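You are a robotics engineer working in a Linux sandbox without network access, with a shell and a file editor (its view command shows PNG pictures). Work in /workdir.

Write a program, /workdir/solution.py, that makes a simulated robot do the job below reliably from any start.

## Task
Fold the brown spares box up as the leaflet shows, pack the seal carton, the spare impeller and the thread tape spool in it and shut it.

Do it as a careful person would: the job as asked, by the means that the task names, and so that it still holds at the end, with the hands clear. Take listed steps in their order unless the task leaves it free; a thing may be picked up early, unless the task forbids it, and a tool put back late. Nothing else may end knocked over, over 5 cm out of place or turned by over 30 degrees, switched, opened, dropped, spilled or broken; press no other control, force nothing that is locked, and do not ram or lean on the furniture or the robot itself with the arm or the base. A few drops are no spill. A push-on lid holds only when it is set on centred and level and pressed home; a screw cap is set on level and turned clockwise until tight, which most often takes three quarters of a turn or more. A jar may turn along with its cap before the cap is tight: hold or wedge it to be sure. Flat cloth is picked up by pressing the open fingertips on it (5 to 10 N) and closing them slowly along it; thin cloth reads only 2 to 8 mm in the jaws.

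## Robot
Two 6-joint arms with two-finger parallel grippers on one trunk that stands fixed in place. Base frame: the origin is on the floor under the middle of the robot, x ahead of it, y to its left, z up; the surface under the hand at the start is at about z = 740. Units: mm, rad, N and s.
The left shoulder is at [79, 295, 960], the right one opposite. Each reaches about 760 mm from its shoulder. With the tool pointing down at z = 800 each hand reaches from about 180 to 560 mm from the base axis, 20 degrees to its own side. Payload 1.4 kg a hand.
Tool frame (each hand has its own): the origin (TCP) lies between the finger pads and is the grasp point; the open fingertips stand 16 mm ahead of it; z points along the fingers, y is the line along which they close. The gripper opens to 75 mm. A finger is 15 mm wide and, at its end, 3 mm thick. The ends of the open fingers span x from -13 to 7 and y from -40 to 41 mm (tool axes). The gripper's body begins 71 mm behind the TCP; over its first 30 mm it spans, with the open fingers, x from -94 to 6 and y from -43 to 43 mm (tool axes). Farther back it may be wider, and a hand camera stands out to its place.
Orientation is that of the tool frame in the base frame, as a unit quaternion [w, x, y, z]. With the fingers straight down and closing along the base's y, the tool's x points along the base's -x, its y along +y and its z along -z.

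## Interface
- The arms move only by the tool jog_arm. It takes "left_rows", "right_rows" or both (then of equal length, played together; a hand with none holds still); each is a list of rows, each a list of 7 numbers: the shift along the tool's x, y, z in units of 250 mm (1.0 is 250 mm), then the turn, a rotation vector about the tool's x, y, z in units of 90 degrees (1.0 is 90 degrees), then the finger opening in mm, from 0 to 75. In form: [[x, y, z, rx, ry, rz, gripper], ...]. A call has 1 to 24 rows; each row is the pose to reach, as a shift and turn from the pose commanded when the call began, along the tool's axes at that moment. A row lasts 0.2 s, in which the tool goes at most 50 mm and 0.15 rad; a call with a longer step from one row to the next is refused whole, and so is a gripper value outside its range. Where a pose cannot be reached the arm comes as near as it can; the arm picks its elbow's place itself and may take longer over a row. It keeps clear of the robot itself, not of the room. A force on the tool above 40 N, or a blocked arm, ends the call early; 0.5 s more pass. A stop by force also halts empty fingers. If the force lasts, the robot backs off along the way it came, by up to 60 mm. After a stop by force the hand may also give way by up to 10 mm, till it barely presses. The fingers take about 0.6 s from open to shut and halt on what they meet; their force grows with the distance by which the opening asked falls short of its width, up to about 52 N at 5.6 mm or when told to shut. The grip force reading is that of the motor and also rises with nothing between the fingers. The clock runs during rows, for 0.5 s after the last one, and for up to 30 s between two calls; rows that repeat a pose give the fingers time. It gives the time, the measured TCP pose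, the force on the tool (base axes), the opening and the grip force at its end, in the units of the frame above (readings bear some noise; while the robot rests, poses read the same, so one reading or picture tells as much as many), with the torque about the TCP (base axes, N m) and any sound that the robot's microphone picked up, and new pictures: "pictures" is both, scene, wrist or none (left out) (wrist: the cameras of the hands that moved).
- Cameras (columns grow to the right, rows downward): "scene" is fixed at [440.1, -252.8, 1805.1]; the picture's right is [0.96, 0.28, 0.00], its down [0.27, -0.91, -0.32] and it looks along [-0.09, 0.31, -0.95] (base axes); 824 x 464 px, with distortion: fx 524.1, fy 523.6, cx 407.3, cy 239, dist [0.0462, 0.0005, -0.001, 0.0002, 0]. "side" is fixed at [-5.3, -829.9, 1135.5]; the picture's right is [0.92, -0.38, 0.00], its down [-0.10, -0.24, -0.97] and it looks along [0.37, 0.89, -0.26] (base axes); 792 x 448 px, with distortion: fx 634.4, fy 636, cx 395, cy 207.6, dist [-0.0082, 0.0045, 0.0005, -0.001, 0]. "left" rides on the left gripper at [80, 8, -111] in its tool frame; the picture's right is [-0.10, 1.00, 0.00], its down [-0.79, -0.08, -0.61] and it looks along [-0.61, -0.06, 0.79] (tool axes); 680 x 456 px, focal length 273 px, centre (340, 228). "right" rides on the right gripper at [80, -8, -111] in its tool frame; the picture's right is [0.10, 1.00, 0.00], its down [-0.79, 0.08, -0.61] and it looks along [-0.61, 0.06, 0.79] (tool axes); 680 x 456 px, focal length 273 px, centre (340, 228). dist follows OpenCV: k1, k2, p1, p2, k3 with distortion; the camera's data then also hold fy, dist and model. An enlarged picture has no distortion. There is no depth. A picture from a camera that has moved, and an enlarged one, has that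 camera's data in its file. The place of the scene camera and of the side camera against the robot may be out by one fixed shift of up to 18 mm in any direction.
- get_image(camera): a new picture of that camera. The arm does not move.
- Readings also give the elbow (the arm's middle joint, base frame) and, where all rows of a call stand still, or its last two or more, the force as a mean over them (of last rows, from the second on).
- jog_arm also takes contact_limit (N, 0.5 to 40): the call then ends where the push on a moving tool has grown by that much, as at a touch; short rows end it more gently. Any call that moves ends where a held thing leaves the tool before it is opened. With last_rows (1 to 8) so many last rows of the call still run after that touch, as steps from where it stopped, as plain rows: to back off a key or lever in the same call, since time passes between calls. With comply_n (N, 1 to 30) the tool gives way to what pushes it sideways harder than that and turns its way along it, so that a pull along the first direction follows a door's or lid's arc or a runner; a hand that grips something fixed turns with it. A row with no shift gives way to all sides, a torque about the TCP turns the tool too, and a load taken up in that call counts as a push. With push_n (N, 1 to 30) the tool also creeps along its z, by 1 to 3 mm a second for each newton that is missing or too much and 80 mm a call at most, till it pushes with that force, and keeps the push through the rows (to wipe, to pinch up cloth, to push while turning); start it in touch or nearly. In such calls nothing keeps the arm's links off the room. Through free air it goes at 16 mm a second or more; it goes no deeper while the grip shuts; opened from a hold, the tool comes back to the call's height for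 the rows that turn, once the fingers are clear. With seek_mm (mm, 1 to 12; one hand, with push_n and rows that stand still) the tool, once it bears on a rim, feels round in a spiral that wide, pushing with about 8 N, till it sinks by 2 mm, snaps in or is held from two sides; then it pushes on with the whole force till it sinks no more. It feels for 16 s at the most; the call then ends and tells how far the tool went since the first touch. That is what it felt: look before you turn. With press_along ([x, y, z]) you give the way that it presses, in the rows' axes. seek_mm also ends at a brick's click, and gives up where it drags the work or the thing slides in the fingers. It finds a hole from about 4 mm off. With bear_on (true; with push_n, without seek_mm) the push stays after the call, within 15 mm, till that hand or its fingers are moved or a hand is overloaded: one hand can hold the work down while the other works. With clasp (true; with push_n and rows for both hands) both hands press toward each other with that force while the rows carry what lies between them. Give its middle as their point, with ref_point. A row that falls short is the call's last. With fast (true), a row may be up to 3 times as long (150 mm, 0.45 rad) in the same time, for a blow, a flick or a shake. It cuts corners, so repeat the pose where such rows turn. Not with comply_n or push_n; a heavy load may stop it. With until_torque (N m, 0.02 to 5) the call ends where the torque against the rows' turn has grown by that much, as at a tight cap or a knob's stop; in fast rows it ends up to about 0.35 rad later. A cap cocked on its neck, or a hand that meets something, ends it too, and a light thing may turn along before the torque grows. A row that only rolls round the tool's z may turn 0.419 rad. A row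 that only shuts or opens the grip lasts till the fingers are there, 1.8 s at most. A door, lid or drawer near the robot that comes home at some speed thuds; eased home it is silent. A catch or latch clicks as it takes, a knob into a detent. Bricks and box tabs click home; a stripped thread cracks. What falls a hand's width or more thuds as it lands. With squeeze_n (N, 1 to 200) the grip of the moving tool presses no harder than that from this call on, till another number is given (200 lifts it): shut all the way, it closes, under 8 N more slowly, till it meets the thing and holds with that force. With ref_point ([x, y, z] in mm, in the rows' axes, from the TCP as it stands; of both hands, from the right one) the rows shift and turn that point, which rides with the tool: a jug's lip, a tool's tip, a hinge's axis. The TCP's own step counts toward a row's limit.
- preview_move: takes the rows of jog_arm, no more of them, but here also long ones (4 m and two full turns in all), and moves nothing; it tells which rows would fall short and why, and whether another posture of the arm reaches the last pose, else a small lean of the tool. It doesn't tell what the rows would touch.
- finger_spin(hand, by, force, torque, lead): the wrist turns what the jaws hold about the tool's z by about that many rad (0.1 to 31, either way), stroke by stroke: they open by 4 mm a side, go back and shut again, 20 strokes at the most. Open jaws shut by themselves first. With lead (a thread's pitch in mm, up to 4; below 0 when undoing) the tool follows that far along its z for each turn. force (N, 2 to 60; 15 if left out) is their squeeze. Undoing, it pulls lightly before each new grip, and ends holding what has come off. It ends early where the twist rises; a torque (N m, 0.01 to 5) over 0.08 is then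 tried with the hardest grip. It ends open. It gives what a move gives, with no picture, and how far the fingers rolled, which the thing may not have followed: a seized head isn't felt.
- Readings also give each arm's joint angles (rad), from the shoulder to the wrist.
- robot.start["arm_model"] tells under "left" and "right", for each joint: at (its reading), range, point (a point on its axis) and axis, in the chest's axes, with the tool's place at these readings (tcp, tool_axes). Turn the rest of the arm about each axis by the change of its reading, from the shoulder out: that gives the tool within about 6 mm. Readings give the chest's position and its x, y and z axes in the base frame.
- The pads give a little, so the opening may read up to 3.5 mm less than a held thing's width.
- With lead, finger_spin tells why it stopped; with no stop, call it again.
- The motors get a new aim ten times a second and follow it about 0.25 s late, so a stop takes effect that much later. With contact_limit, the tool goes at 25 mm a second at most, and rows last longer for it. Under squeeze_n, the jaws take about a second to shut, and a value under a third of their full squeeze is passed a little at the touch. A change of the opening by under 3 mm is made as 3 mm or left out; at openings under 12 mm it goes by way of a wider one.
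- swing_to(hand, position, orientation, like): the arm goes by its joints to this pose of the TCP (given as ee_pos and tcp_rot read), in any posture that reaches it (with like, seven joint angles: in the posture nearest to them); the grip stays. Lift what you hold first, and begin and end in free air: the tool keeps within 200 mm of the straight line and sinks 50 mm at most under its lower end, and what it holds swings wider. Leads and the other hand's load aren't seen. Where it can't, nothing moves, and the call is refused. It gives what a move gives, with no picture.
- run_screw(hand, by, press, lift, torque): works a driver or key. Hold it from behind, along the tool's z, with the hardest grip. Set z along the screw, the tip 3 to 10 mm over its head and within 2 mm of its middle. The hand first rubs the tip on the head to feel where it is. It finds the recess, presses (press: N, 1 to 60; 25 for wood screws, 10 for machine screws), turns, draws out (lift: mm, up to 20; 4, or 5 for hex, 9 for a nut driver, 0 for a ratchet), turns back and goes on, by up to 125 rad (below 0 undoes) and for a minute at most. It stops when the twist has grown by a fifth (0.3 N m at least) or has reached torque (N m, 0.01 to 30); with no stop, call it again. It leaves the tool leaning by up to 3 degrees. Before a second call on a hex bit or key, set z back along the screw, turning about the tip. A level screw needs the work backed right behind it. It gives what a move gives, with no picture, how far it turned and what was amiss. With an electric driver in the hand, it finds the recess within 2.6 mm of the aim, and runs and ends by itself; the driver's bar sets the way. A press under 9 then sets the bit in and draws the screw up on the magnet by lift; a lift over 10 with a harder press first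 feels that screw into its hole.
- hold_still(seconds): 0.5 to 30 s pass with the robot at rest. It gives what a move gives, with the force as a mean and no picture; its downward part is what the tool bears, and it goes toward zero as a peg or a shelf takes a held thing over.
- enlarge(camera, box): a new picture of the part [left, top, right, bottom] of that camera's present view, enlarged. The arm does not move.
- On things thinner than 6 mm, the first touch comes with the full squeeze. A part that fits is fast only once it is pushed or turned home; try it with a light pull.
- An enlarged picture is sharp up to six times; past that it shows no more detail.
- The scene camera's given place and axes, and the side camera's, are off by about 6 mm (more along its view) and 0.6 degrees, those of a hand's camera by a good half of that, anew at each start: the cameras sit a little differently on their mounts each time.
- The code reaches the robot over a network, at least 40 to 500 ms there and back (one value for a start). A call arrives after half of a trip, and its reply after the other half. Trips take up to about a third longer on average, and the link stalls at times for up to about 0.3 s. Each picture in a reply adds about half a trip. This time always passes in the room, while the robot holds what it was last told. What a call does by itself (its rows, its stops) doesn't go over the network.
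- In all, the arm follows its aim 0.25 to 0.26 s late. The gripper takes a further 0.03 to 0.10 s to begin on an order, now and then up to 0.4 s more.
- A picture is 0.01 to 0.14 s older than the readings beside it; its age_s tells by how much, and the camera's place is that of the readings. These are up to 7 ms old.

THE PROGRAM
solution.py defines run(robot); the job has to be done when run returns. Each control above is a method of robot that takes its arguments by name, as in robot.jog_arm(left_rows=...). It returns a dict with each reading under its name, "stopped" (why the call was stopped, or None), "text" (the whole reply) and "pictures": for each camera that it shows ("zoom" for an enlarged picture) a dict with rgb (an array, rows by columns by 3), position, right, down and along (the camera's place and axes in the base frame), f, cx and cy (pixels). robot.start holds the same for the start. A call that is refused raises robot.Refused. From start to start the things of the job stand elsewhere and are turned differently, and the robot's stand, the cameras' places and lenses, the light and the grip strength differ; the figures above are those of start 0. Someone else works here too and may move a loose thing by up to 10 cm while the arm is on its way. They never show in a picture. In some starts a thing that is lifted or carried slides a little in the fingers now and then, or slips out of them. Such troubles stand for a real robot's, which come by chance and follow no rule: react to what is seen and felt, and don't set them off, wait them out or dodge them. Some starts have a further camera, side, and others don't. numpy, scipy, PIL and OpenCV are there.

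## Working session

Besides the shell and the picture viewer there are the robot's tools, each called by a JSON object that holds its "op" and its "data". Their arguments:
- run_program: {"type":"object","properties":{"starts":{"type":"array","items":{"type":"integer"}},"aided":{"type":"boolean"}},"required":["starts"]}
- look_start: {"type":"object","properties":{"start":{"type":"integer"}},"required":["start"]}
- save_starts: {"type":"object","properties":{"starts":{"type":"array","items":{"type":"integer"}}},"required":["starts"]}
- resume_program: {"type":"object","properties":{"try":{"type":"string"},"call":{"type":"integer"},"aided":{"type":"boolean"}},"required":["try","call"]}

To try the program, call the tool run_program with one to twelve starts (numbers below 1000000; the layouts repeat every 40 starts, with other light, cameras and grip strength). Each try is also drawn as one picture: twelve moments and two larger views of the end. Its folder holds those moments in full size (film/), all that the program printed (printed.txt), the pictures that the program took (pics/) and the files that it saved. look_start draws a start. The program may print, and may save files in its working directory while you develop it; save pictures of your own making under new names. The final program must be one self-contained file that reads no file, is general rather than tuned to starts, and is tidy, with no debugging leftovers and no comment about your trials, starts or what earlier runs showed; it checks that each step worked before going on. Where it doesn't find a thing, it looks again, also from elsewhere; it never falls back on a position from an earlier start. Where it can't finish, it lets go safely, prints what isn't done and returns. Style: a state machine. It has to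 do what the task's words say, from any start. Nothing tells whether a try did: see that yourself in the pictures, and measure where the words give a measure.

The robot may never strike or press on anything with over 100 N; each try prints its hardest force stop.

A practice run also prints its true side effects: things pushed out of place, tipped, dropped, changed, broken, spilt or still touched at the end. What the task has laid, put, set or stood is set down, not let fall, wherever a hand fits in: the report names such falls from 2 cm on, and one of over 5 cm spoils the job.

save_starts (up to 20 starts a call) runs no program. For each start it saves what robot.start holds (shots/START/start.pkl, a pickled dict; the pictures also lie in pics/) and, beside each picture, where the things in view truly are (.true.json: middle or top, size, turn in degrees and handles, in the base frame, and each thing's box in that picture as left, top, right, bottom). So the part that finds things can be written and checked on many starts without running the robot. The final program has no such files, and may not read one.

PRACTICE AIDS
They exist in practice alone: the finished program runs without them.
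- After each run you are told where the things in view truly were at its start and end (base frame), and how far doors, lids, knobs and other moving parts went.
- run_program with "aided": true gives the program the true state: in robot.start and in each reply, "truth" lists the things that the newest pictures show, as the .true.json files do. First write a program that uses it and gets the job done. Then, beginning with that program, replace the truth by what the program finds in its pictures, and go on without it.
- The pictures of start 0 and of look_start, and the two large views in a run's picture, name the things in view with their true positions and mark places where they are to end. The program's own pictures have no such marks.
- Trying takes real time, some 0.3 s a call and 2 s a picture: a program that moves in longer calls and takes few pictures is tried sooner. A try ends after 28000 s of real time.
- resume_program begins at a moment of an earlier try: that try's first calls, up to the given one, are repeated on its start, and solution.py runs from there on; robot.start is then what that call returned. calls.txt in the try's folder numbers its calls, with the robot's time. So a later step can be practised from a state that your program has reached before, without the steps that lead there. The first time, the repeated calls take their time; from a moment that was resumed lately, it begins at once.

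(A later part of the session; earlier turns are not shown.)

{"op": "resume_program", "data": {"try": "038_start10", "call": 259, "aided": true}}

```text
start 10: the program ran to its end; ended at 750 s after 40 calls; force stops 0; side effects: sp box inner is still touched; sp box lid is still touched; picture: runs/039_start10/film.png
truly, at the start (base frame, mm): brown spares box middle [392.0, -16.0, 741.0], turned 45.0 degrees; seal carton middle [253.0, -260.0, 752.0], turned 23.0 degrees; brown spares box inside top [391.0, -15.0, 743.0], turned 45.0 degrees; spare impeller middle [469.0, -253.0, 751.0], turned -74.0 degrees; thread tape spool middle [620.0, -203.0, 749.0], turned -129.0 degrees; brown spares box left back ear middle [246.0, -31.0, 741.0], turned to 0.0 degrees (shut 90.0, open 0.0); brown spares box back wall middle [326.0, 50.0, 741.0], turned to -0.0 degrees (shut 90.0, open 0.0); brown spares box left front ear middle [377.0, -162.0, 741.0], turned to -0.0 degrees (shut 90.0, open 0.0); brown spares box left lid wing middle [188.0, 43.0, 741.0], turned to 0.0 degrees (shut 90.0, open 0.0); brown spares box lid middle [263.0, 113.0, 741.0], turned to -0.0 degrees (shut 90.0, open 0.0); brown spares box left side middle [311.0, -97.0, 741.0], turned to -0.0 degrees (shut 90.0, open 0.0); brown spares box lid flap middle [203.0, 173.0, 741.0], turned to 0.0 degrees (shut 90.0, open 0.0); brown spares box right back ear middle [407.0, 130.0, 741.0], turned to 0.0 degrees (shut 90.0, open 0.0); brown spares box right lid wing middle [333.0, 188.0, 741.0], turned to 0.0 degrees (shut 90.0, open 0.0); brown spares box front wall middle [459.0, -83.0, 741.0], turned to -0.0 degrees (shut 90.0, open 0.0); brown spares box wall top middle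 [481.0, -105.0, 741.0], turned to -0.0 degrees (shut 90.0, open 0.0)
truly, at the end (base frame, mm): brown spares box middle [382.0, 27.0, 741.0], turned 51.0 degrees; seal carton middle [253.0, -260.0, 752.0], turned 23.0 degrees; brown spares box inside top [381.0, 28.0, 743.0], turned 51.0 degrees; spare impeller middle [469.0, -253.0, 751.0], turned -74.0 degrees; thread tape spool middle [620.0, -203.0, 749.0], turned -129.0 degrees; brown spares box back wall middle [309.0, 86.0, 741.0], turned to -0.0 degrees (shut 90.0, open 0.0); brown spares box wall top middle [431.0, -14.0, 800.0], turned to 8.2 degrees (shut 90.0, open 0.0); brown spares box inner wall middle [411.0, 3.0, 810.0], turned to 65.3 degrees (shut 90.0, open 0.0); brown spares box front wall middle [433.0, -15.0, 769.0], turned to 92.3 degrees (shut 90.0, open 0.0); brown spares box right back ear middle [371.0, 120.0, 775.0], turned to 81.3 degrees (shut 90.0, open 0.0); brown spares box left front ear middle [385.0, -61.0, 776.0], turned to 99.8 degrees (shut 90.0, open 0.0); brown spares box left back ear middle [288.0, 19.0, 776.0], turned to 81.7 degrees (shut 90.0, open 0.0); brown spares box lid middle [241.0, 143.0, 741.0], turned to 0.0 degrees (shut 90.0, open 0.0); brown spares box left side middle [323.0, -46.0, 768.0], turned to 74.9 degrees (shut 90.0, open 0.0); brown spares box right lid wing middle [303.0, 224.0, 742.0], turned to 0.3 degrees (shut 90.0, open 0.0); brown spares box right side middle [441.0, 99.0, 768.0], turned to 75.5 degrees (shut 90.0, open 0.0)
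truly, parts that move: brown spares box left back ear turns from 90 (shut) to 0 (open) degrees: 0 at the start, 0 to 137.8 on the way, 81.7 at the end; brown spares box back wall turns from 90 (shut) to 0 (open) degrees: -0 at the start, -0.7 to 9.3 on the way, -0 at the end; brown spares box left front ear turns from 90 (shut) to 0 (open) degrees: -0 at the start, -0 to 137.2 on the way, 99.8 at the end; brown spares box left lid wing turns from 90 (shut) to 0 (open) degrees: 0 at the start, 0 to 0.5 on the way, 0.5 at the end; brown spares box lid turns from 90 (shut) to 0 (open) degrees: -0 at the start, -0 to 0.5 on the way, 0 at the end; brown spares box left side turns from 90 (shut) to 0 (open) degrees: -0 at the start, -0 to 84.2 on the way, 74.9 at the end; brown spares box lid flap turns from 90 (shut) to 0 (open) degrees: 0 at the start, 0 to 0.1 on the way, 0.1 at the end; brown spares box right back ear turns from 90 (shut) to 0 (open) degrees: 0 at the start, 0 to 137.5 on the way, 81.3 at the end
drag left ('R', 1, 0) [370.  30.] 50.0
dragged True 0.84 [373.6  29.2] 50.31 {'T': -1.4, 'I': 23.5} [382, 26] 51.0
plan right [('F', 1, 25, 0)] ('B', 100, 0, 20)
 roll [ 15.  38. -28.   0.] [-0.9 -6.6 -3.8] {'B': 3.6, 'F': 4.5, 'T': 3.7, 'I': 37.7} [382, 27] 51.0 tilt 4 746.0 [  -0.9 -163.1   48.2] F[ 3.7 -3.8 -1.2] g0.0/35.9
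 roll [ 35.  45. -25.   0.] [ -0.6 -13.1  -3.8] {'B': 6.8, 'F': 10.0, 'T': 8.8, 'I': 51.4} [382, 27] 51.0 tilt 7 749.0 [  -0.6 -138.4   77.7] F[ 0.3 -3.2  0.8] g0.0/35.0
 roll [ 60.  45. -20.  30.] [ -0.6 -17.8  -1.1] {'B': 9.3, 'F': 21.4, 'T': 12.9, 'I': 69.6} [381, 27] 51.0 tilt 9 752.0 [  -0.6 -118.9   92.4] F[ 0.9 -4.   0.6] g29.4/0.0
 roll [ 85.  48. -15.  60.] [ 0.6 -7.9  0.4] {'B': 2.0, 'LF': 83.7, 'F': 72.6, 'T': 9.0, 'RF': 84.0, 'I': 60.1} [382, 27] 51.0 tilt 2 744.0 [  0.6 -80.   89.1] F[ 1.7 -3.1  0.8] g59.8/0.1
 roll [ 90.  70. -15.  75.] [ 1.  -6.5  7.8] {'B': -0.0, 'LF': 90.0, 'L': 73.6, 'F': 86.9, 'RF': 88.8, 'I': 59.1} [382, 27] 51.0 [  1.  -68.2  78. ] F[-0.4 -1.4  3. ] g74.8/0.1
 roll [ 90.  95. -15.  72.] [ 0.6 -2.1 16.2] {'LF': 99.7, 'L': 74.8, 'F': 92.3, 'RF': 98.3, 'I': 65.1} [382, 27] 51.0 [  0.6 -58.2  68. ] F[-2.8 -1.   5.9] g72.0/0.2
SAVE roll1 call 299
```

```bash
cd /workdir && ls && wc -l *.py
```

```text
__pycache__
boxm.py
cal1.py
cal2.py
cal3.py
core.py
dev.py
dry.py
fold.py
fr.py
geo.py
gp.py
jd.py
job.py
kin.py
lib0.py
lib1.py
lib2.py
m.png
mont.py
pics
reach.py
rect.py
runs
scan.py
scan2.py
scan3.py
shots
solution.py
start0
state
summ.py
t_ekf.py
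tips.py
top.py
top2.py
vis.py
    45 boxm.py
    13 cal1.py
    34 cal2.py
    18 cal3.py
   670 core.py
    53 dev.py
    27 dry.py
   143 fold.py
    19 fr.py
    21 geo.py
    20 gp.py
    13 jd.py
   530 job.py
    40 kin.py
   109 lib0.py
    47 lib1.py
    45 lib2.py
    10 mont.py
    14 reach.py
    20 rect.py
    18 scan.py
    14 scan2.py
    24 scan3.py
     5 solution.py
    13 summ.py
    12 t_ekf.py
    22 tips.py
    11 top.py
    12 top2.py
   103 vis.py
  2125 total
```

```bash
cd /workdir && cat core.py
```

```text
import re

import cv2
import numpy as np
from scipy.ndimage import map_coordinates
from scipy.spatial import cKDTree
from scipy.spatial.transform import Rotation

HANDS = ('left', 'right')
BENCH = 740.0
X, Y, Z = np.eye(3)
rad, deg = np.radians, np.degrees


class Trouble(Exception):
    """A step did not go as planned."""


# ---------------------------------------------------------------- geometry

def unit(v):
    return np.asarray(v, float) / np.linalg.norm(v)


def turn(axis, angle):
    """Rotation about a unit axis by an angle in radians."""
    x, y, z = axis
    c, s = np.cos(angle), np.sin(angle)
    k = 1 - c
    return np.array([[c + x * x * k, x * y * k - z * s, x * z * k + y * s],
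                     [y * x * k + z * s, c + y * y * k, y * z * k - x * s],
                     [z * x * k - y * s, z * y * k + x * s, c + z * z * k]])


def exp_rot(v):
    angle = np.linalg.norm(v)
    return turn(v / angle, angle) if angle > 1e-12 else np.eye(3)


def log_rot(R):
    return cv2.Rodrigues(R)[0].ravel() if np.trace(R) < 2.999 else np.array(
        [R[2, 1] - R[1, 2], R[0, 2] - R[2, 0], R[1, 0] - R[0, 1]]) / 2


def from_quat(q):
    return Rotation.from_quat([*q[1:], q[0]]).as_matrix()


def upright(camera_side, lean=0.0):
    """Fingers down, the hand camera toward camera_side, the hand leaning that way by lean degrees."""
    x = unit(camera_side)
    return turn(np.cross(Z, x), rad(lean)) @ np.array([x, np.cross(x, Z), -Z]).T


def fill(outline, step):
    """Points that cover a polygon and its edges."""
    P = np.array(outline, 'f4')
    grid = np.mgrid[P[:, 0].min():P[:, 0].max():step, P[:, 1].min():P[:, 1].max():step].reshape(2, -1).T
    inside = [p for p in grid if cv2.pointPolygonTest(P, (float(p[0]), float(p[1])), False) > 0]
    rim = [a + (b - a) * t for a, b in zip(P, np.roll(P, -1, 0))
           for t in np.linspace(0, 1, int(np.linalg.norm(b - a) / step) + 2)[1:]]
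    return np.array(inside + rim, float)


def shell(low, high, step=10):
    """Points on the faces of a cuboid."""
    axes = [np.linspace(a, b, int((b - a) / step) + 2) for a, b in zip(low, high)]
    grid = np.stack(np.meshgrid(*axes), -1).reshape(-1, 3)
    return grid[((grid == low) | (grid == high)).any(1)]


# ---------------------------------------------------------------- the box
# Box frame: u to the right, v toward the lid, w up from the bench under the middle of the base.

def both_halves(half):
    return half + [(-u, v) for u, v in half[::-1]]


def flipped(outline, su, sv=1):
    return [(su * u, sv * v) for u, v in outline]


SIDE = [(86.5, -63), (141.2, -63), (141.2, 63), (86.5, 63)]
EAR = [(89.5, 63), (139, 63), (139, 103), (129, 122.5), (89.5, 122.5)]
WING = [(82, 127.5), (92, 129.8), (99.2, 134.8), (110.3, 146.7), (128, 178.3), (128, 218.4), (82, 236.4)]
PANELS = {  # name: parent, a point of the crease, direction away from the crease, outline when flat
    'base': (None, None, None, both_halves([(86.5, -66.5), (86.5, 66.5)])),
    'R': ('base', (86.5, 0), (1, 0), SIDE),
    'L': ('base', (-86.5, 0), (-1, 0), flipped(SIDE, -1)),
    'RB': ('R', (115, 63), (0, 1), EAR),
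    'RF': ('R', (115, -63), (0, -1), flipped(EAR, 1, -1)),
    'LB': ('L', (-115, 63), (0, 1), flipped(EAR, -1)),
    'LF': ('L', (-115, -63), (0, -1), flipped(EAR, -1, -1)),
    'F': ('base', (0, -66.5), (0, -1), both_halves([(86.5, -66.5), (86.5, -121.5)])),
    'T': ('F', (0, -121.5), (0, -1), both_halves([(84, -121.5), (82, -128.4)])),
    'I': ('T', (0, -128.4), (0, -1),
          both_halves([(82.5, -128.4), (80, -181), (66, -181), (66, -184), (29, -184), (29, -181)])),
    'B': ('base', (0, 66.5), (0, 1), both_halves([(86, 66.5), (86, 121.6)])),
    'lid': ('B', (0, 121.6), (0, 1), both_halves([(82, 121.6), (82, 244.5)])),
    'flap': ('lid', (0, 244.5), (0, 1), both_halves([(75.8, 244.5), (64.3, 290.6)])),
    'RW': ('lid', (82, 198), (1, 0), WING),
    'LW': ('lid', (-82, 198), (-1, 0), flipped(WING, -1)),
}
NAMES = list(PANELS)
CARD = 3.0


def panel_poses(angles):
    """Rotation and shift of every panel in the box frame for crease angles in degrees."""
    poses = {'base': (np.eye(3), np.zeros(3))}
    for name in NAMES[1:]:
        parent, point, out, _ = PANELS[name]
        R = turn((out[1], -out[0], 0), rad(angles.get(name, 0)))
        point = np.array([*point, CARD / 2])
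        R0, t0 = poses[parent]
        poses[name] = R0 @ R, R0 @ (point - R @ point) + t0
    return poses


def rim_samples(outline, step=5):
    """Points along an outline with their outward normals."""
    P = np.array(outline, float)
    Q = np.roll(P, -1, 0)
    sense = np.sign(np.sum(P[:, 0] * Q[:, 1] - P[:, 1] * Q[:, 0]))
    rows = []
    for a, b in zip(P, Q):
        length = np.linalg.norm(b - a)
        d = (b - a) / length
        if length > 6:
            rows += [[*(a + d * t), sense * d[1], -sense * d[0]]
                     for t in np.linspace(3, length - 3, int(length / step) + 1)]
    return rows


def panel_map():
    """Which panel covers each millimetre of the flat blank."""
    labels = np.zeros((600, 600), 'u1')
    for i, name in enumerate(NAMES):
        cv2.fillPoly(labels, [np.round((np.array(PANELS[name][3]) + 300) * 8).astype('i4')], i + 1, shift=3)
    return labels


RIM = np.array([[i, *row] for i, name in enumerate(NAMES) for row in rim_samples(PANELS[name][3])])
FACES = {name: np.insert(fill(PANELS[name][3], 5), 2, CARD / 2, axis=1) for name in NAMES}
LABELS = panel_map()


def first_hit(poses, eye, rays):
    """Index of the first panel that each ray meets, or -1; all in the box frame."""
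    depth, which = np.full(len(rays), np.inf), np.full(len(rays), -1)
    for i, (R, t) in enumerate(poses.values()):
        e, d = R.T @ (eye - t), rays @ R
        s = ((CARD if e[2] > CARD / 2 else 0) - e[2]) / (d[:, 2] + 1e-12)
        cell = np.clip(e[:2] + s[:, None] * d[:, :2] + 300.5, 0, 599).astype(int)
        hit = (LABELS[cell[:, 1], cell[:, 0]] == i + 1) & (s > 0) & (s < depth)
        depth[hit], which[hit] = s[hit], i
    return which


# ---------------------------------------------------------------- the arms

TIP = 16.0                                                    # the fingertips ahead of the TCP
STIFFNESS = np.array([80, 80, 80, 10, 10, 10.])               # N m / rad
FRICTION = np.array([4.3, 10.4, 7.9, 7.4, 7, 6.7]) * 1e-3     # rad that a moving joint trails
BACKLASH = np.array([2.5, 0.8, 0, 0, 0, 0]) * 1e-3            # rad that a link trails its motor
FLEX = np.array([1.2, 1.8, 0.8, 4, 4, 4]) * 1e-3              # rad / N m between motor and link
JOINTS = [0, 1, 3, 4, 5, 6]

FINGER = fill([(6, 16), (-5, 16), (-47, -27), (-67, -39), (-95, -47), (-95, -54), (6, -54)], 6)
FINGER_THICKNESS = np.interp(-FINGER[:, 1], [-16, 10, 53], [2, 7, 23])
HAND_BODY = np.vstack([
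    shell([-95, -42, -85], [8, 42, -54], 14), shell([75, -22, -133], [103, 22, -103], 14),
    shell([-20, -8, -128], [75, 8, -114], 16),
    [(-43 + 30 * np.cos(a), 30 * np.sin(a), z) for a in np.arange(0, 6.2, .52) for z in range(-150, -84, 16)]])
BALL = np.array([[np.sqrt(1 - z * z) * np.cos(2.4 * i), np.sqrt(1 - z * z) * np.sin(2.4 * i), z]
                 for i, z in enumerate(np.linspace(-.96, .96, 24))])


def hand_points(gap):
    """The hand's surface in the tool frame."""
    fingers = [np.c_[FINGER[:, 0], side * (gap / 2 + k * FINGER_THICKNESS), FINGER[:, 1]]
               for side in (-1, 1) for k in (0, 1)]
    return np.vstack(fingers + [HAND_BODY])


def trunk_distance(points):
    """How far points lie from the robot's trunk and its shelf."""
    x, z = points[..., 0], points[..., 2]
    return np.minimum(np.hypot(np.maximum(x - 150, 0), np.maximum(np.abs(z - 842) - 23, 0)), np.where(z < 820, x - 70, 99))


class Chain:
    """Kinematics of one arm."""

    def __init__(self, start, hand):
        model, chest = start['arm_model'][hand], np.array(start['chest position'])
        self.q0 = np.array(model['at'])[JOINTS]
        self.low, self.high = np.array(model['range'])[JOINTS].T
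        self.points = np.array(model['point'])[JOINTS] + chest
        self.axes = [unit(a) for a in np.array(model['axis'])[JOINTS]]
        self.p0 = np.array(model['tcp']) + chest
        self.R0 = Rotation.from_matrix(np.array(model['tool_axes']).T).as_matrix()
        p, _, points, axes = self.links(np.array([0, 0, 0, 0, np.pi / 2, 0]))      # the arm stretched straight up
        self.foot, self.sign = points[0], np.sign(axes[0, 2])
        self.shoulder, self.upper, self.fore = np.diff(points[:4, 2] + 1j * points[:4, 0])
        self.wrist_length = points[4, 2] - points[3, 2]
        self.hand_length = np.array([p[0] - points[5, 0], 0, p[2] + TIP - points[4, 2]])

    def links(self, q):
        """The TCP's place and orientation, and the joints' places and axes."""
        R, t, points, axes = np.eye(3), np.zeros(3), [], []
        for point, axis, angle in zip(self.points, self.axes, q - self.q0):
            points.append(R @ point + t)
            axes.append(R @ axis)
            R = R @ turn(axis, angle)
            t = points[-1] - R @ point
        return R @ self.p0 + t, R @ self.R0, np.array(points), np.array(axes)

    def tip(self, q):
        p, R = self.links(q)[:2]
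        return p + TIP * R[:, 2], R

    def inverse(self, tip, R, offsets=0):
        """Joint angles that put the fingertips there, and how far they stay from their limits; takes stacks, too."""
        x, z = R[..., 0], R[..., 2]
        wrist = tip - R @ self.hand_length - self.foot
        heading = np.arctan2(wrist[..., 1], wrist[..., 0])
        ahead = np.stack([np.cos(heading), np.sin(heading), 0 * heading], -1)
        normal = np.cross(Z, ahead)
        pitch = np.arctan2((z * ahead).sum(-1), z[..., 2]) % (2 * np.pi)
        fifth = np.cross(normal, z)
        roll = np.arctan2((x * np.cross(z, fifth)).sum(-1), (x * fifth).sum(-1))
        end = wrist[..., 2] + 1j * (wrist * ahead).sum(-1) - self.shoulder - self.wrist_length * np.exp(1j * pitch)
        upper, fore = abs(self.upper), abs(self.fore)
        cosine = (abs(end) ** 2 - upper ** 2 - fore ** 2) / (2 * upper * fore)
        elbow = np.arccos(np.clip(cosine, -1, 1)) - np.angle(self.fore / self.upper)
        lift = np.angle(end / (self.upper + self.fore * np.exp(1j * elbow)))
        side = np.arcsin(np.clip((z * normal).sum(-1), -1, 1))
        q = np.stack([self.sign * heading, lift, elbow, pitch - lift - elbow,
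                      np.pi / 2 - self.sign * side, self.sign * roll], -1)
        room = np.minimum(q - offsets - self.low, self.high - q + offsets) * [1.5, 1.5, 1.5, 1.5, 1.5, 2.5]
        return q, np.minimum(room.min(-1), 2 * (0.995 - abs(cosine)))

    def solve(self, tip, R, margin=0.0):
        q, room = self.inverse(tip, R)
        return q if room > margin else None

    def torques(self, q, force, at):
        """Joint torques of gravity, and those that make the point `at` push with `force`."""
        p, R, points, axes = self.links(q)
        centres = np.vstack([(points[1:5] + points[2:6]) / 2, p + R @ [-30, 0, -100]])
        weights = 9.81 * np.array([1.4, 1.0, .45, .4, .9])
        gravity = [0] + [-np.cross(axes[j], weights[j - 1:] @ (centres[j - 1:] - points[j]))[2] for j in range(1, 6)]
        return np.array(gravity) / 1000, np.cross(axes, at - points) @ force / 1000

    def surface(self, q, gap, whole=False):
        """Points on the hand, the wrist and the forearm (whole: the upper arm too)."""
        p, R, points, _ = self.links(q)
        out = [hand_points(gap) @ R.T + p]
        for j, radius in ((5, 34), (4, 36), (3, 30), (2, 38))[:4 if whole else 3]:
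            a, b = points[j], points[j - 1]
            out += [a + (b - a) * t + radius * BALL for t in np.linspace(0, 1, int(np.linalg.norm(b - a) / 30) + 2)]
        return np.vstack(out)


class Arm:
    """What one arm was last told and what it reads."""

    def __init__(self, start, hand):
        self.hand, self.chain = hand, Chain(start, hand)
        self.sense = np.zeros(6)        # the way in which each joint last moved
        self.read(start)
        self.rest()

    def read(self, reply):
        self.q = np.array(reply[self.hand + '_joint angles'])[JOINTS]
        self.pose = np.array(reply[self.hand + '_ee_pos']), from_quat(reply[self.hand + '_tcp_rot'])
        self.gap = reply[self.hand + '_finger_gap']
        self.squeeze = reply[self.hand + '_gripper_force']
        self.felt = np.array(reply[self.hand + '_wrist_force'])
        self.moment = np.array(reply[self.hand + '_moment'])

    def rest(self):
        """The command is the pose that was read, as at the start and after a stop."""
        self.command, self.grip = self.pose, self.gap
        self.aim, self.force = None, np.zeros(3)

    def bend(self, q, force, at):
        """What the links turn beyond their motors, and what the motors give way to the force."""
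        gravity, load = self.chain.torques(q, force, at)
        return FLEX * (gravity - [0, 8, -5, -1, 0, 0] - load) - BACKLASH * self.sense, load / STIFFNESS


# ---------------------------------------------------------------- pictures

class View:
    """One picture with its camera's data."""

    def __init__(self, picture, camera):
        self.camera, self.rgb = camera, picture['rgb']
        axes = np.array([picture['right'], picture['down'], picture['along']], float)
        self.axes, self.place = Rotation.from_matrix(axes).as_matrix(), np.array(picture['position'], float)
        self.focal = np.array([picture['f'], picture.get('fy', picture['f'])])
        self.centre = np.array([picture['cx'], picture['cy']]) - 0.5
        self.lens = picture.get('dist')
        smooth = cv2.GaussianBlur(self.rgb.astype('f4'), (0, 0), 0.8)
        self.brown = smooth[..., 0] - smooth[..., 2]
        self.light = np.log(smooth.sum(2) + 20)
        self.hidden = np.zeros(self.rgb.shape[:2], 'u1')

    def pixels(self, points, place, axes):
        d = (points - place) @ axes.T
        ab = d[..., :2] / np.maximum(d[..., 2:], 1)
        if self.lens is not None:
            k, r2, a, b = self.lens, (ab ** 2).sum(-1, keepdims=True), ab[..., :1], ab[..., 1:]
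            ab = ab * (1 + k[0] * r2 + k[1] * r2 * r2) + np.concatenate(
                [2 * k[2] * a * b + k[3] * (r2 + 2 * a * a), k[2] * (r2 + 2 * b * b) + 2 * k[3] * a * b], -1)
        return ab * self.focal + self.centre

    def hide(self, points, place, axes, radius):
        """Marks what balls about these points cover."""
        depth = (points - place) @ axes[2]
        near = depth > 20
        for (u, v), d in zip(self.pixels(points[near], place, axes).clip(-9e3, 9e3), depth[near]):
            cv2.circle(self.hidden, (int(u), int(v)), int(self.focal[0] * radius / d) + 2, 1, -1)

    def hide_hull(self, points, place, axes):
        hull = cv2.convexHull(self.pixels(points, place, axes).clip(-3e3, 3e3).astype('i4'))
        cv2.fillConvexPoly(self.hidden, hull, 1)
        cv2.polylines(self.hidden, [hull], True, 1, 12)
< truncated lines 331-380 >
...      self.P[index, :] = 0
        self.P[:, index] = 0
        index = np.arange(len(self.x))[index]
        self.P[index, index] = np.square(spread)

    def expect(self, spread=8, **angles):
        for name, angle in angles.items():
            self.renew(self.CREASE[name], angle, spread)

    def box_nudged(self, shift=6, angle=2):
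        self.P[self.BOX, self.BOX] += np.diag([shift, shift, rad(angle)]) ** 2

    def offsets(self, hand, x=None):
        x = self.x if x is None else x
        return x[self.OFFSET[hand]] + x[self.PLAY[hand]]

    def box(self, x=None):
        bx, by, yaw = (self.x if x is None else x)[self.BOX]
        return turn(Z, yaw), np.array([bx, by, BENCH])

    def angles(self, x=None):
        x = self.x if x is None else x
        return {name: x[i] for name, i in self.CREASE.items()}

    def spread(self, name):
        return np.sqrt(self.P[self.CREASE[name], self.CREASE[name]])

    def camera(self, view, x=None):
        """The true place and axes of a view's camera."""
        x = self.x if x is None else x
        mount = x[self.MOUNT[view.camera]]
        if view.camera == 'scene':
            return view.place + mount[:3], view.axes @ exp_rot(mount[3:]).T
        p, R = view.chain.links(view.q + self.offsets(view.camera, x))[:2]
        return p + R @ (view.mount + mount[:3]), view.mount_axes @ (R @ exp_rot(mount[3:])).T

    def jacobian(self, measure, x, entries):
        base, J = measure(x), None
        for i in entries:
            moved = x.copy()
            step = 1e-3 * np.sqrt(self.P[i, i]) + 1e-7
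            moved[i] += step
            J = np.zeros((len(base), len(x))) if J is None else J
            J[:, i] = (measure(moved) - base) / step
        return base, J

    def posterior(self, J, weights):
        return np.linalg.solve(np.eye(len(self.x)) + self.P @ (J.T * weights) @ J, self.P)

    def update(self, measure, seen, noise, entries, gate=4):
        """Takes in a measurement unless it is too unlikely."""
        base, J = self.jacobian(measure, self.x, entries)
        error = seen - base
        if error @ np.linalg.solve(J @ self.P @ J.T + noise ** 2 * np.eye(len(error)), error) > gate ** 2:
            return False
        self.P = self.posterior(J, noise ** -2)
        self.x = self.x + self.P @ J.T @ error / noise ** 2
        return True

    def see_fingers(self, view):
        """The open fingertips show how the camera sits on the hand."""
        index = self.MOUNT[view.camera]

        def measure(x):
            return view.pixels(self.APEXES, view.mount + x[index][:3], view.mount_axes @ exp_rot(x[index][3:]).T).ravel()

        seen = [view.finger_apex(near) for near in measure(self.x).reshape(2, 2)]
        return all(s is not None for s in seen) and self.update(
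            measure, np.ravel(seen), 0.8, range(index.start, index.stop))

    def rim_pixels(self, view, x, panel, points):
        Rb, tb = self.box(x)
        poses = list(panel_poses(self.angles(x)).values())
        R, t = np.array([p[0] for p in poses])[panel], np.array([p[1] for p in poses])[panel]
        return view.pixels((np.einsum('nij,nj->ni', R, points) + t) @ Rb.T + tb, *self.camera(view, x))

    def silhouette(self, view, x):
        """Rim points at which the card should stand against something else, with their picture normals."""
        (Rb, tb), (place, axes), poses = self.box(x), self.camera(view, x), panel_poses(self.angles(x))
        eye, panel = Rb.T @ (place - tb), RIM[:, 0].astype(int)
        R, t = (np.array([p[k] for p in poses.values()])[panel] for k in (0, 1))
        points = np.c_[RIM[:, 1:3], np.where(((eye - t) * R[:, :, 2]).sum(1) > CARD / 2, CARD, 0)]
        rays = np.einsum('nij,nj->ni', R, points) + t - eye
        out = np.einsum('nij,nj->ni', R[:, :, :2], RIM[:, 3:])
        across = np.cross(rays, np.cross(out, R[:, :, 2]))
        across /= np.linalg.norm(across, axis=1, keepdims=True) + 1e-9
        slant = (across * out).sum(1)
        depth = rays @ Rb.T @ axes[2]
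        across *= (np.sign(slant) * np.maximum(depth / view.focal[0], .6))[:, None]
        pixels, beside = (view.pixels((eye + r) @ Rb.T + tb, place, axes) for r in (rays, rays + across))
        along = view.pixels((eye + rays + np.cross(out, R[:, :, 2])) @ Rb.T + tb, place, axes) - pixels
        normals = along[:, ::-1] * [1, -1] / (np.linalg.norm(along, axis=1, keepdims=True) + 1e-9)
        normals *= np.sign((normals * (beside - pixels)).sum(1))[:, None]
        keep = (depth > 30) & (np.abs(slant) > .15) & (pixels > 6).all(1) & (pixels < np.array(view.hidden.shape[::-1]) - 7).all(1)
        keep[keep] = view.hidden[tuple(pixels[keep].astype(int).T[::-1])] == 0
        for k, wanted in ((-3, panel), (2.5, -1), (5, -1)):
            keep[keep] = first_hit(poses, eye, (rays + k * across)[keep]) == np.broadcast_to(wanted, keep.shape)[keep]
        return panel[keep], points[keep], pixels[keep], normals[keep]

    def see_box(self, view):
        """Fits the card's outline to a picture; gives the share of the outline that was found."""
        parts = [self.MOUNT[view.camera], self.BOX]
        if view.camera in HANDS:
            parts += [self.OFFSET[view.camera], self.PLAY[view.camera]]
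        entries = [i for s in parts for i in range(s.start, s.stop)] + list(self.CREASE.values())
        x, widest = self.x, None
        for reach in (40, 25, 14, 8, 5, 3, 3):
            panel, points, pixels, normals = self.silhouette(view, x)
            if len(panel) < 15:
                return 0
            J = self.jacobian(lambda y: (self.rim_pixels(view, y, panel, points) * normals).sum(1), x, entries)[1]
            widest = widest or max(8, 4 * np.sqrt(np.percentile((J @ self.P * J).sum(1), 90)))
            reach = int(min(reach, widest))
            shift, sharp = view.seek(pixels, normals, reach)
            found = sharp > max(5, .3 * np.percentile(sharp, 70))
            noise, seen, guess = max(reach / 4, .6), shift + J @ (x - self.x), x - self.x
            for width in (4, 2, 1, 1, 1):
                weights = found / (1 + ((seen - J @ guess) / (noise * width)) ** 2) ** 2 / (6 * noise ** 2)
                P = self.posterior(J, weights)
                guess = P @ J.T @ (weights * seen)
            x = self.x + guess
        good = found & (np.abs(seen - J @ guess) < 1.5)
        view.fit = panel, pixels, good
        if good.sum() >= 25 and good.mean() > .5:
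            self.x, self.P = x, (P + P.T) / 2
            return good.mean()
        return 0


# ---------------------------------------------------------------- moving and looking

class Rig:
    """Both arms, moved in true coordinates, and the cameras."""

    def __init__(self, robot):
        self.robot, self.belief = robot, Belief()
        self.arms = {hand: Arm(robot.start, hand) for hand in HANDS}
        self.reply = robot.start
        self.obstacles = {}

    def take(self, reply):
        self.reply = reply
        for arm in self.arms.values():
            arm.read(reply)

    def joints(self, hand):
        """The true joint angles."""
        arm = self.arms[hand]
        return arm.q + self.belief.offsets(hand) + arm.bend(arm.q, arm.force, arm.pose[0])[0]

    def tip(self, hand):
        return self.arms[hand].chain.tip(self.joints(hand))

    def aim(self, hand):
        """The true joint angles that the arm was last sent to."""
        arm = self.arms[hand]
        return self.joints(hand) if arm.aim is None else arm.aim + self.belief.offsets(hand)

    def view(self, picture, camera):
        view = View(picture, camera)
        if camera in HANDS:
            arm = self.arms[camera]
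            view.chain, view.q = arm.chain, self.joints(camera) - self.belief.offsets(camera)
            view.mount, view.mount_axes = arm.pose[1].T @ (view.place - arm.pose[0]), view.axes @ arm.pose[1]
            eye = view.mount + self.belief.x[Belief.MOUNT[camera]][:3], view.mount_axes
            finger = np.array([(6, 0, 16), (6, 3, 16), (-5, 0, 16), (-47, 0, -27), (-95, 0, -47), (10, 30, -35),
                               (14, 42, -58), (14, 0, -58), (-95, 40, -54), (10, 42, -85)]) + arm.gap / 2 * Y
            for points in (finger, finger * [1, -1, 1], shell([-95, -60, -100], [14, 60, -54], 200)):
                view.hide_hull(points, *eye)
        for hand, arm in self.arms.items():
            if hand != camera:
                view.hide(arm.chain.surface(self.joints(hand), arm.gap, True), *self.belief.camera(view), 14)
        return view

    def look(self, hand):
        """Updates the belief from a hand's camera."""
        view = self.view(self.robot.get_image(camera=hand)['pictures'][hand], hand)
        if self.arms[hand].gap > 74:
            self.belief.see_fingers(view)
        self.belief.renew(Belief.PLAY[hand], 0, [.002, .003, .003, .004, .004, .004])
        self.last_view = view
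        return self.belief.see_box(view)

    def row(self, hand, q, grip, force, at):
        """The command that brings the links to q while the point `at` pushes with `force`."""
        arm = self.arms[hand]
        aim = q - self.belief.offsets(hand)
        if arm.aim is not None:
            arm.sense = np.clip(arm.sense + (aim - arm.aim) / .003, -1, 1)
        arm.aim, arm.force, arm.grip = aim, force, grip
        beyond, give = arm.bend(q, force, at)
        return (*arm.chain.links(aim - beyond + give + FRICTION * arm.sense)[:2], grip)

    def line(self, hand, tip=None, R=None, grip=None, force=None, step=20, rows=1, finger=0):
        """Rows along a straight line; what is left out stays. `finger` is the y of the point that pushes."""
        arm, q = self.arms[hand], self.aim(hand)
        (tip0, R0), grip0, force0 = arm.chain.tip(q), arm.grip, arm.force
        shift = np.zeros(3) if tip is None else tip - tip0
        spin = np.zeros(3) if R is None else log_rot(R @ R0.T)
        more = np.zeros(3) if force is None else force - force0
        wider = 0 if grip is None else grip - grip0
        count = int(np.ceil(max(rows, np.linalg.norm(shift) / step, np.linalg.norm(spin) / .09, np.linalg.norm(more) / 4)))
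        out = []
        for s in np.arange(1, count + 1) / count:
            t, Rs = tip0 + s * shift, exp_rot(s * spin) @ R0
            q = arm.chain.solve(t, Rs)
            if q is None:
                raise Trouble(f'the {hand} hand cannot reach {t.round()}')
            out.append(self.row(hand, q, grip0 + s * wider, force0 + s * more, t + finger * Rs[:, 1]))
        return out

    def play(self, rows, **options):
        """Sends rows to one or both arms."""
        count = max(map(len, rows.values()))
        rows = {hand: r + [r[-1]] * (count - len(r)) for hand, r in rows.items()}
        first = 0
        while first < count:
            call, last = dict(options), min(first + 24, count)
            for hand, part in rows.items():
                p0, R0 = self.arms[hand].command
                call[hand + '_rows'] = [[*map(float, R0.T @ (p - p0) / 250), *map(float, log_rot(R0.T @ R) / rad(90)),
                                         float(np.clip(grip, 0, 75))] for p, R, grip in part[first:last]]
                self.arms[hand].command = part[last - 1][:2]
            self.take(self.robot.jog_arm(**call))
            stop = self.reply['stopped'] or ('out of reach' if 'out of reach' in self.reply['text'] else '')
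            if 'left the tool' in stop:     # card that shifts between the fingers ends a call, too
                row = re.search(r'row (\d+)', stop)
                last = min(first + (int(row.group(1)) if row else last - first), count - 1)
                for hand in rows:
                    self.arms[hand].command = self.arms[hand].pose
            elif stop:
                for hand in rows:
                    self.arms[hand].rest()
                raise Trouble(f'a move was stopped: {stop}')
            first = last

    def move(self, hand, *legs, **options):
        """Plays straight legs, each a dict of line()'s arguments."""
        self.play({hand: [row for leg in legs for row in self.line(hand, **leg)]}, **options)

    def surroundings(self, hand, box=True):
        """A tree of all that a hand has to keep clear of."""
        other = HANDS[hand == 'left']
        points = [self.arms[other].chain.surface(self.aim(other), self.arms[other].gap, True), *self.obstacles.values()]
        if box:
            Rb, tb = self.belief.box()
            points += [(FACES[name] @ R.T + t) @ Rb.T + tb for name, (R, t) in panel_poses(self.belief.angles()).items()]
        return cKDTree(np.vstack(points))

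    def clearance(self, hand, q, gap, tree, bench=True):
        points = self.arms[hand].chain.surface(q, gap)
        room = np.minimum(tree.query(points, distance_upper_bound=40)[0], trunk_distance(points)).min()
        return min(room, points[:, 2].min() - BENCH if bench else 40, 40)

    def travel(self, hand, tip, R, grip):
        """Takes a hand through free air to a pose."""
        arm = self.arms[hand]
        start, goal = self.aim(hand), arm.chain.solve(tip, R)
        if goal is None:
            raise Trouble(f'the {hand} hand cannot reach {tip.round()}')
        tree, gap = self.surroundings(hand), max(grip, arm.grip)
        ends = [(arm.chain.tip(q)[0], self.clearance(hand, q, gap, tree)) for q in (start, goal)]

        def steps(a, b, size):
            return np.linspace(a, b, int(np.abs(b - a).max() / size) + 2)[1:]

        def free(a, b, margin):
            for q in steps(a, b, .05):
                here = arm.chain.tip(q)[0]
                wanted = min([margin] + [room - 2 + margin / 150 * np.linalg.norm(here - end) for end, room in ends])
                if self.clearance(hand, q, gap, tree) < wanted:
                    return False
            return True

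        def raised(q, by):
            t, Rq = arm.chain.tip(q)
            for way in (Z, unit(Z - Rq[:, 2]), -Rq[:, 2]):
                up = arm.chain.solve(t + by * way, Rq)
                if up is not None:
                    return up
            return q - by / 400 * np.array([0, 1, 0, 0, 0, 0])

        routes = [[]] + [[raised(start, a), raised(goal, b)] for a, b in ((40, 40), (90, 40), (40, 90), (100, 100), (170, 170))]
        random = np.random.default_rng(0)
        routes += [[r[0], raised((r[0] + r[1]) / 2, 60) + random.normal(0, .25, 6), r[1]] for r in routes[1:] * 8]
        for margin, via in [(25, via) for via in routes[:14]] + [(margin, via) for margin in (16, 9) for via in routes]:
            route = [start] + [np.clip(q, arm.chain.low + .03, arm.chain.high - .03) for q in via] + [goal]
            if all(free(a, b, margin) for a, b in zip(route, route[1:])):
                path = [q for a, b in zip(route, route[1:]) for q in steps(a, b, .055)]
                return self.play({hand: [self.row(hand, q, grip, np.zeros(3), tip) for q in path + [goal]]}, squeeze_n=200)
        raise Trouble(f'the {hand} hand finds no free way to {tip.round()}')
```

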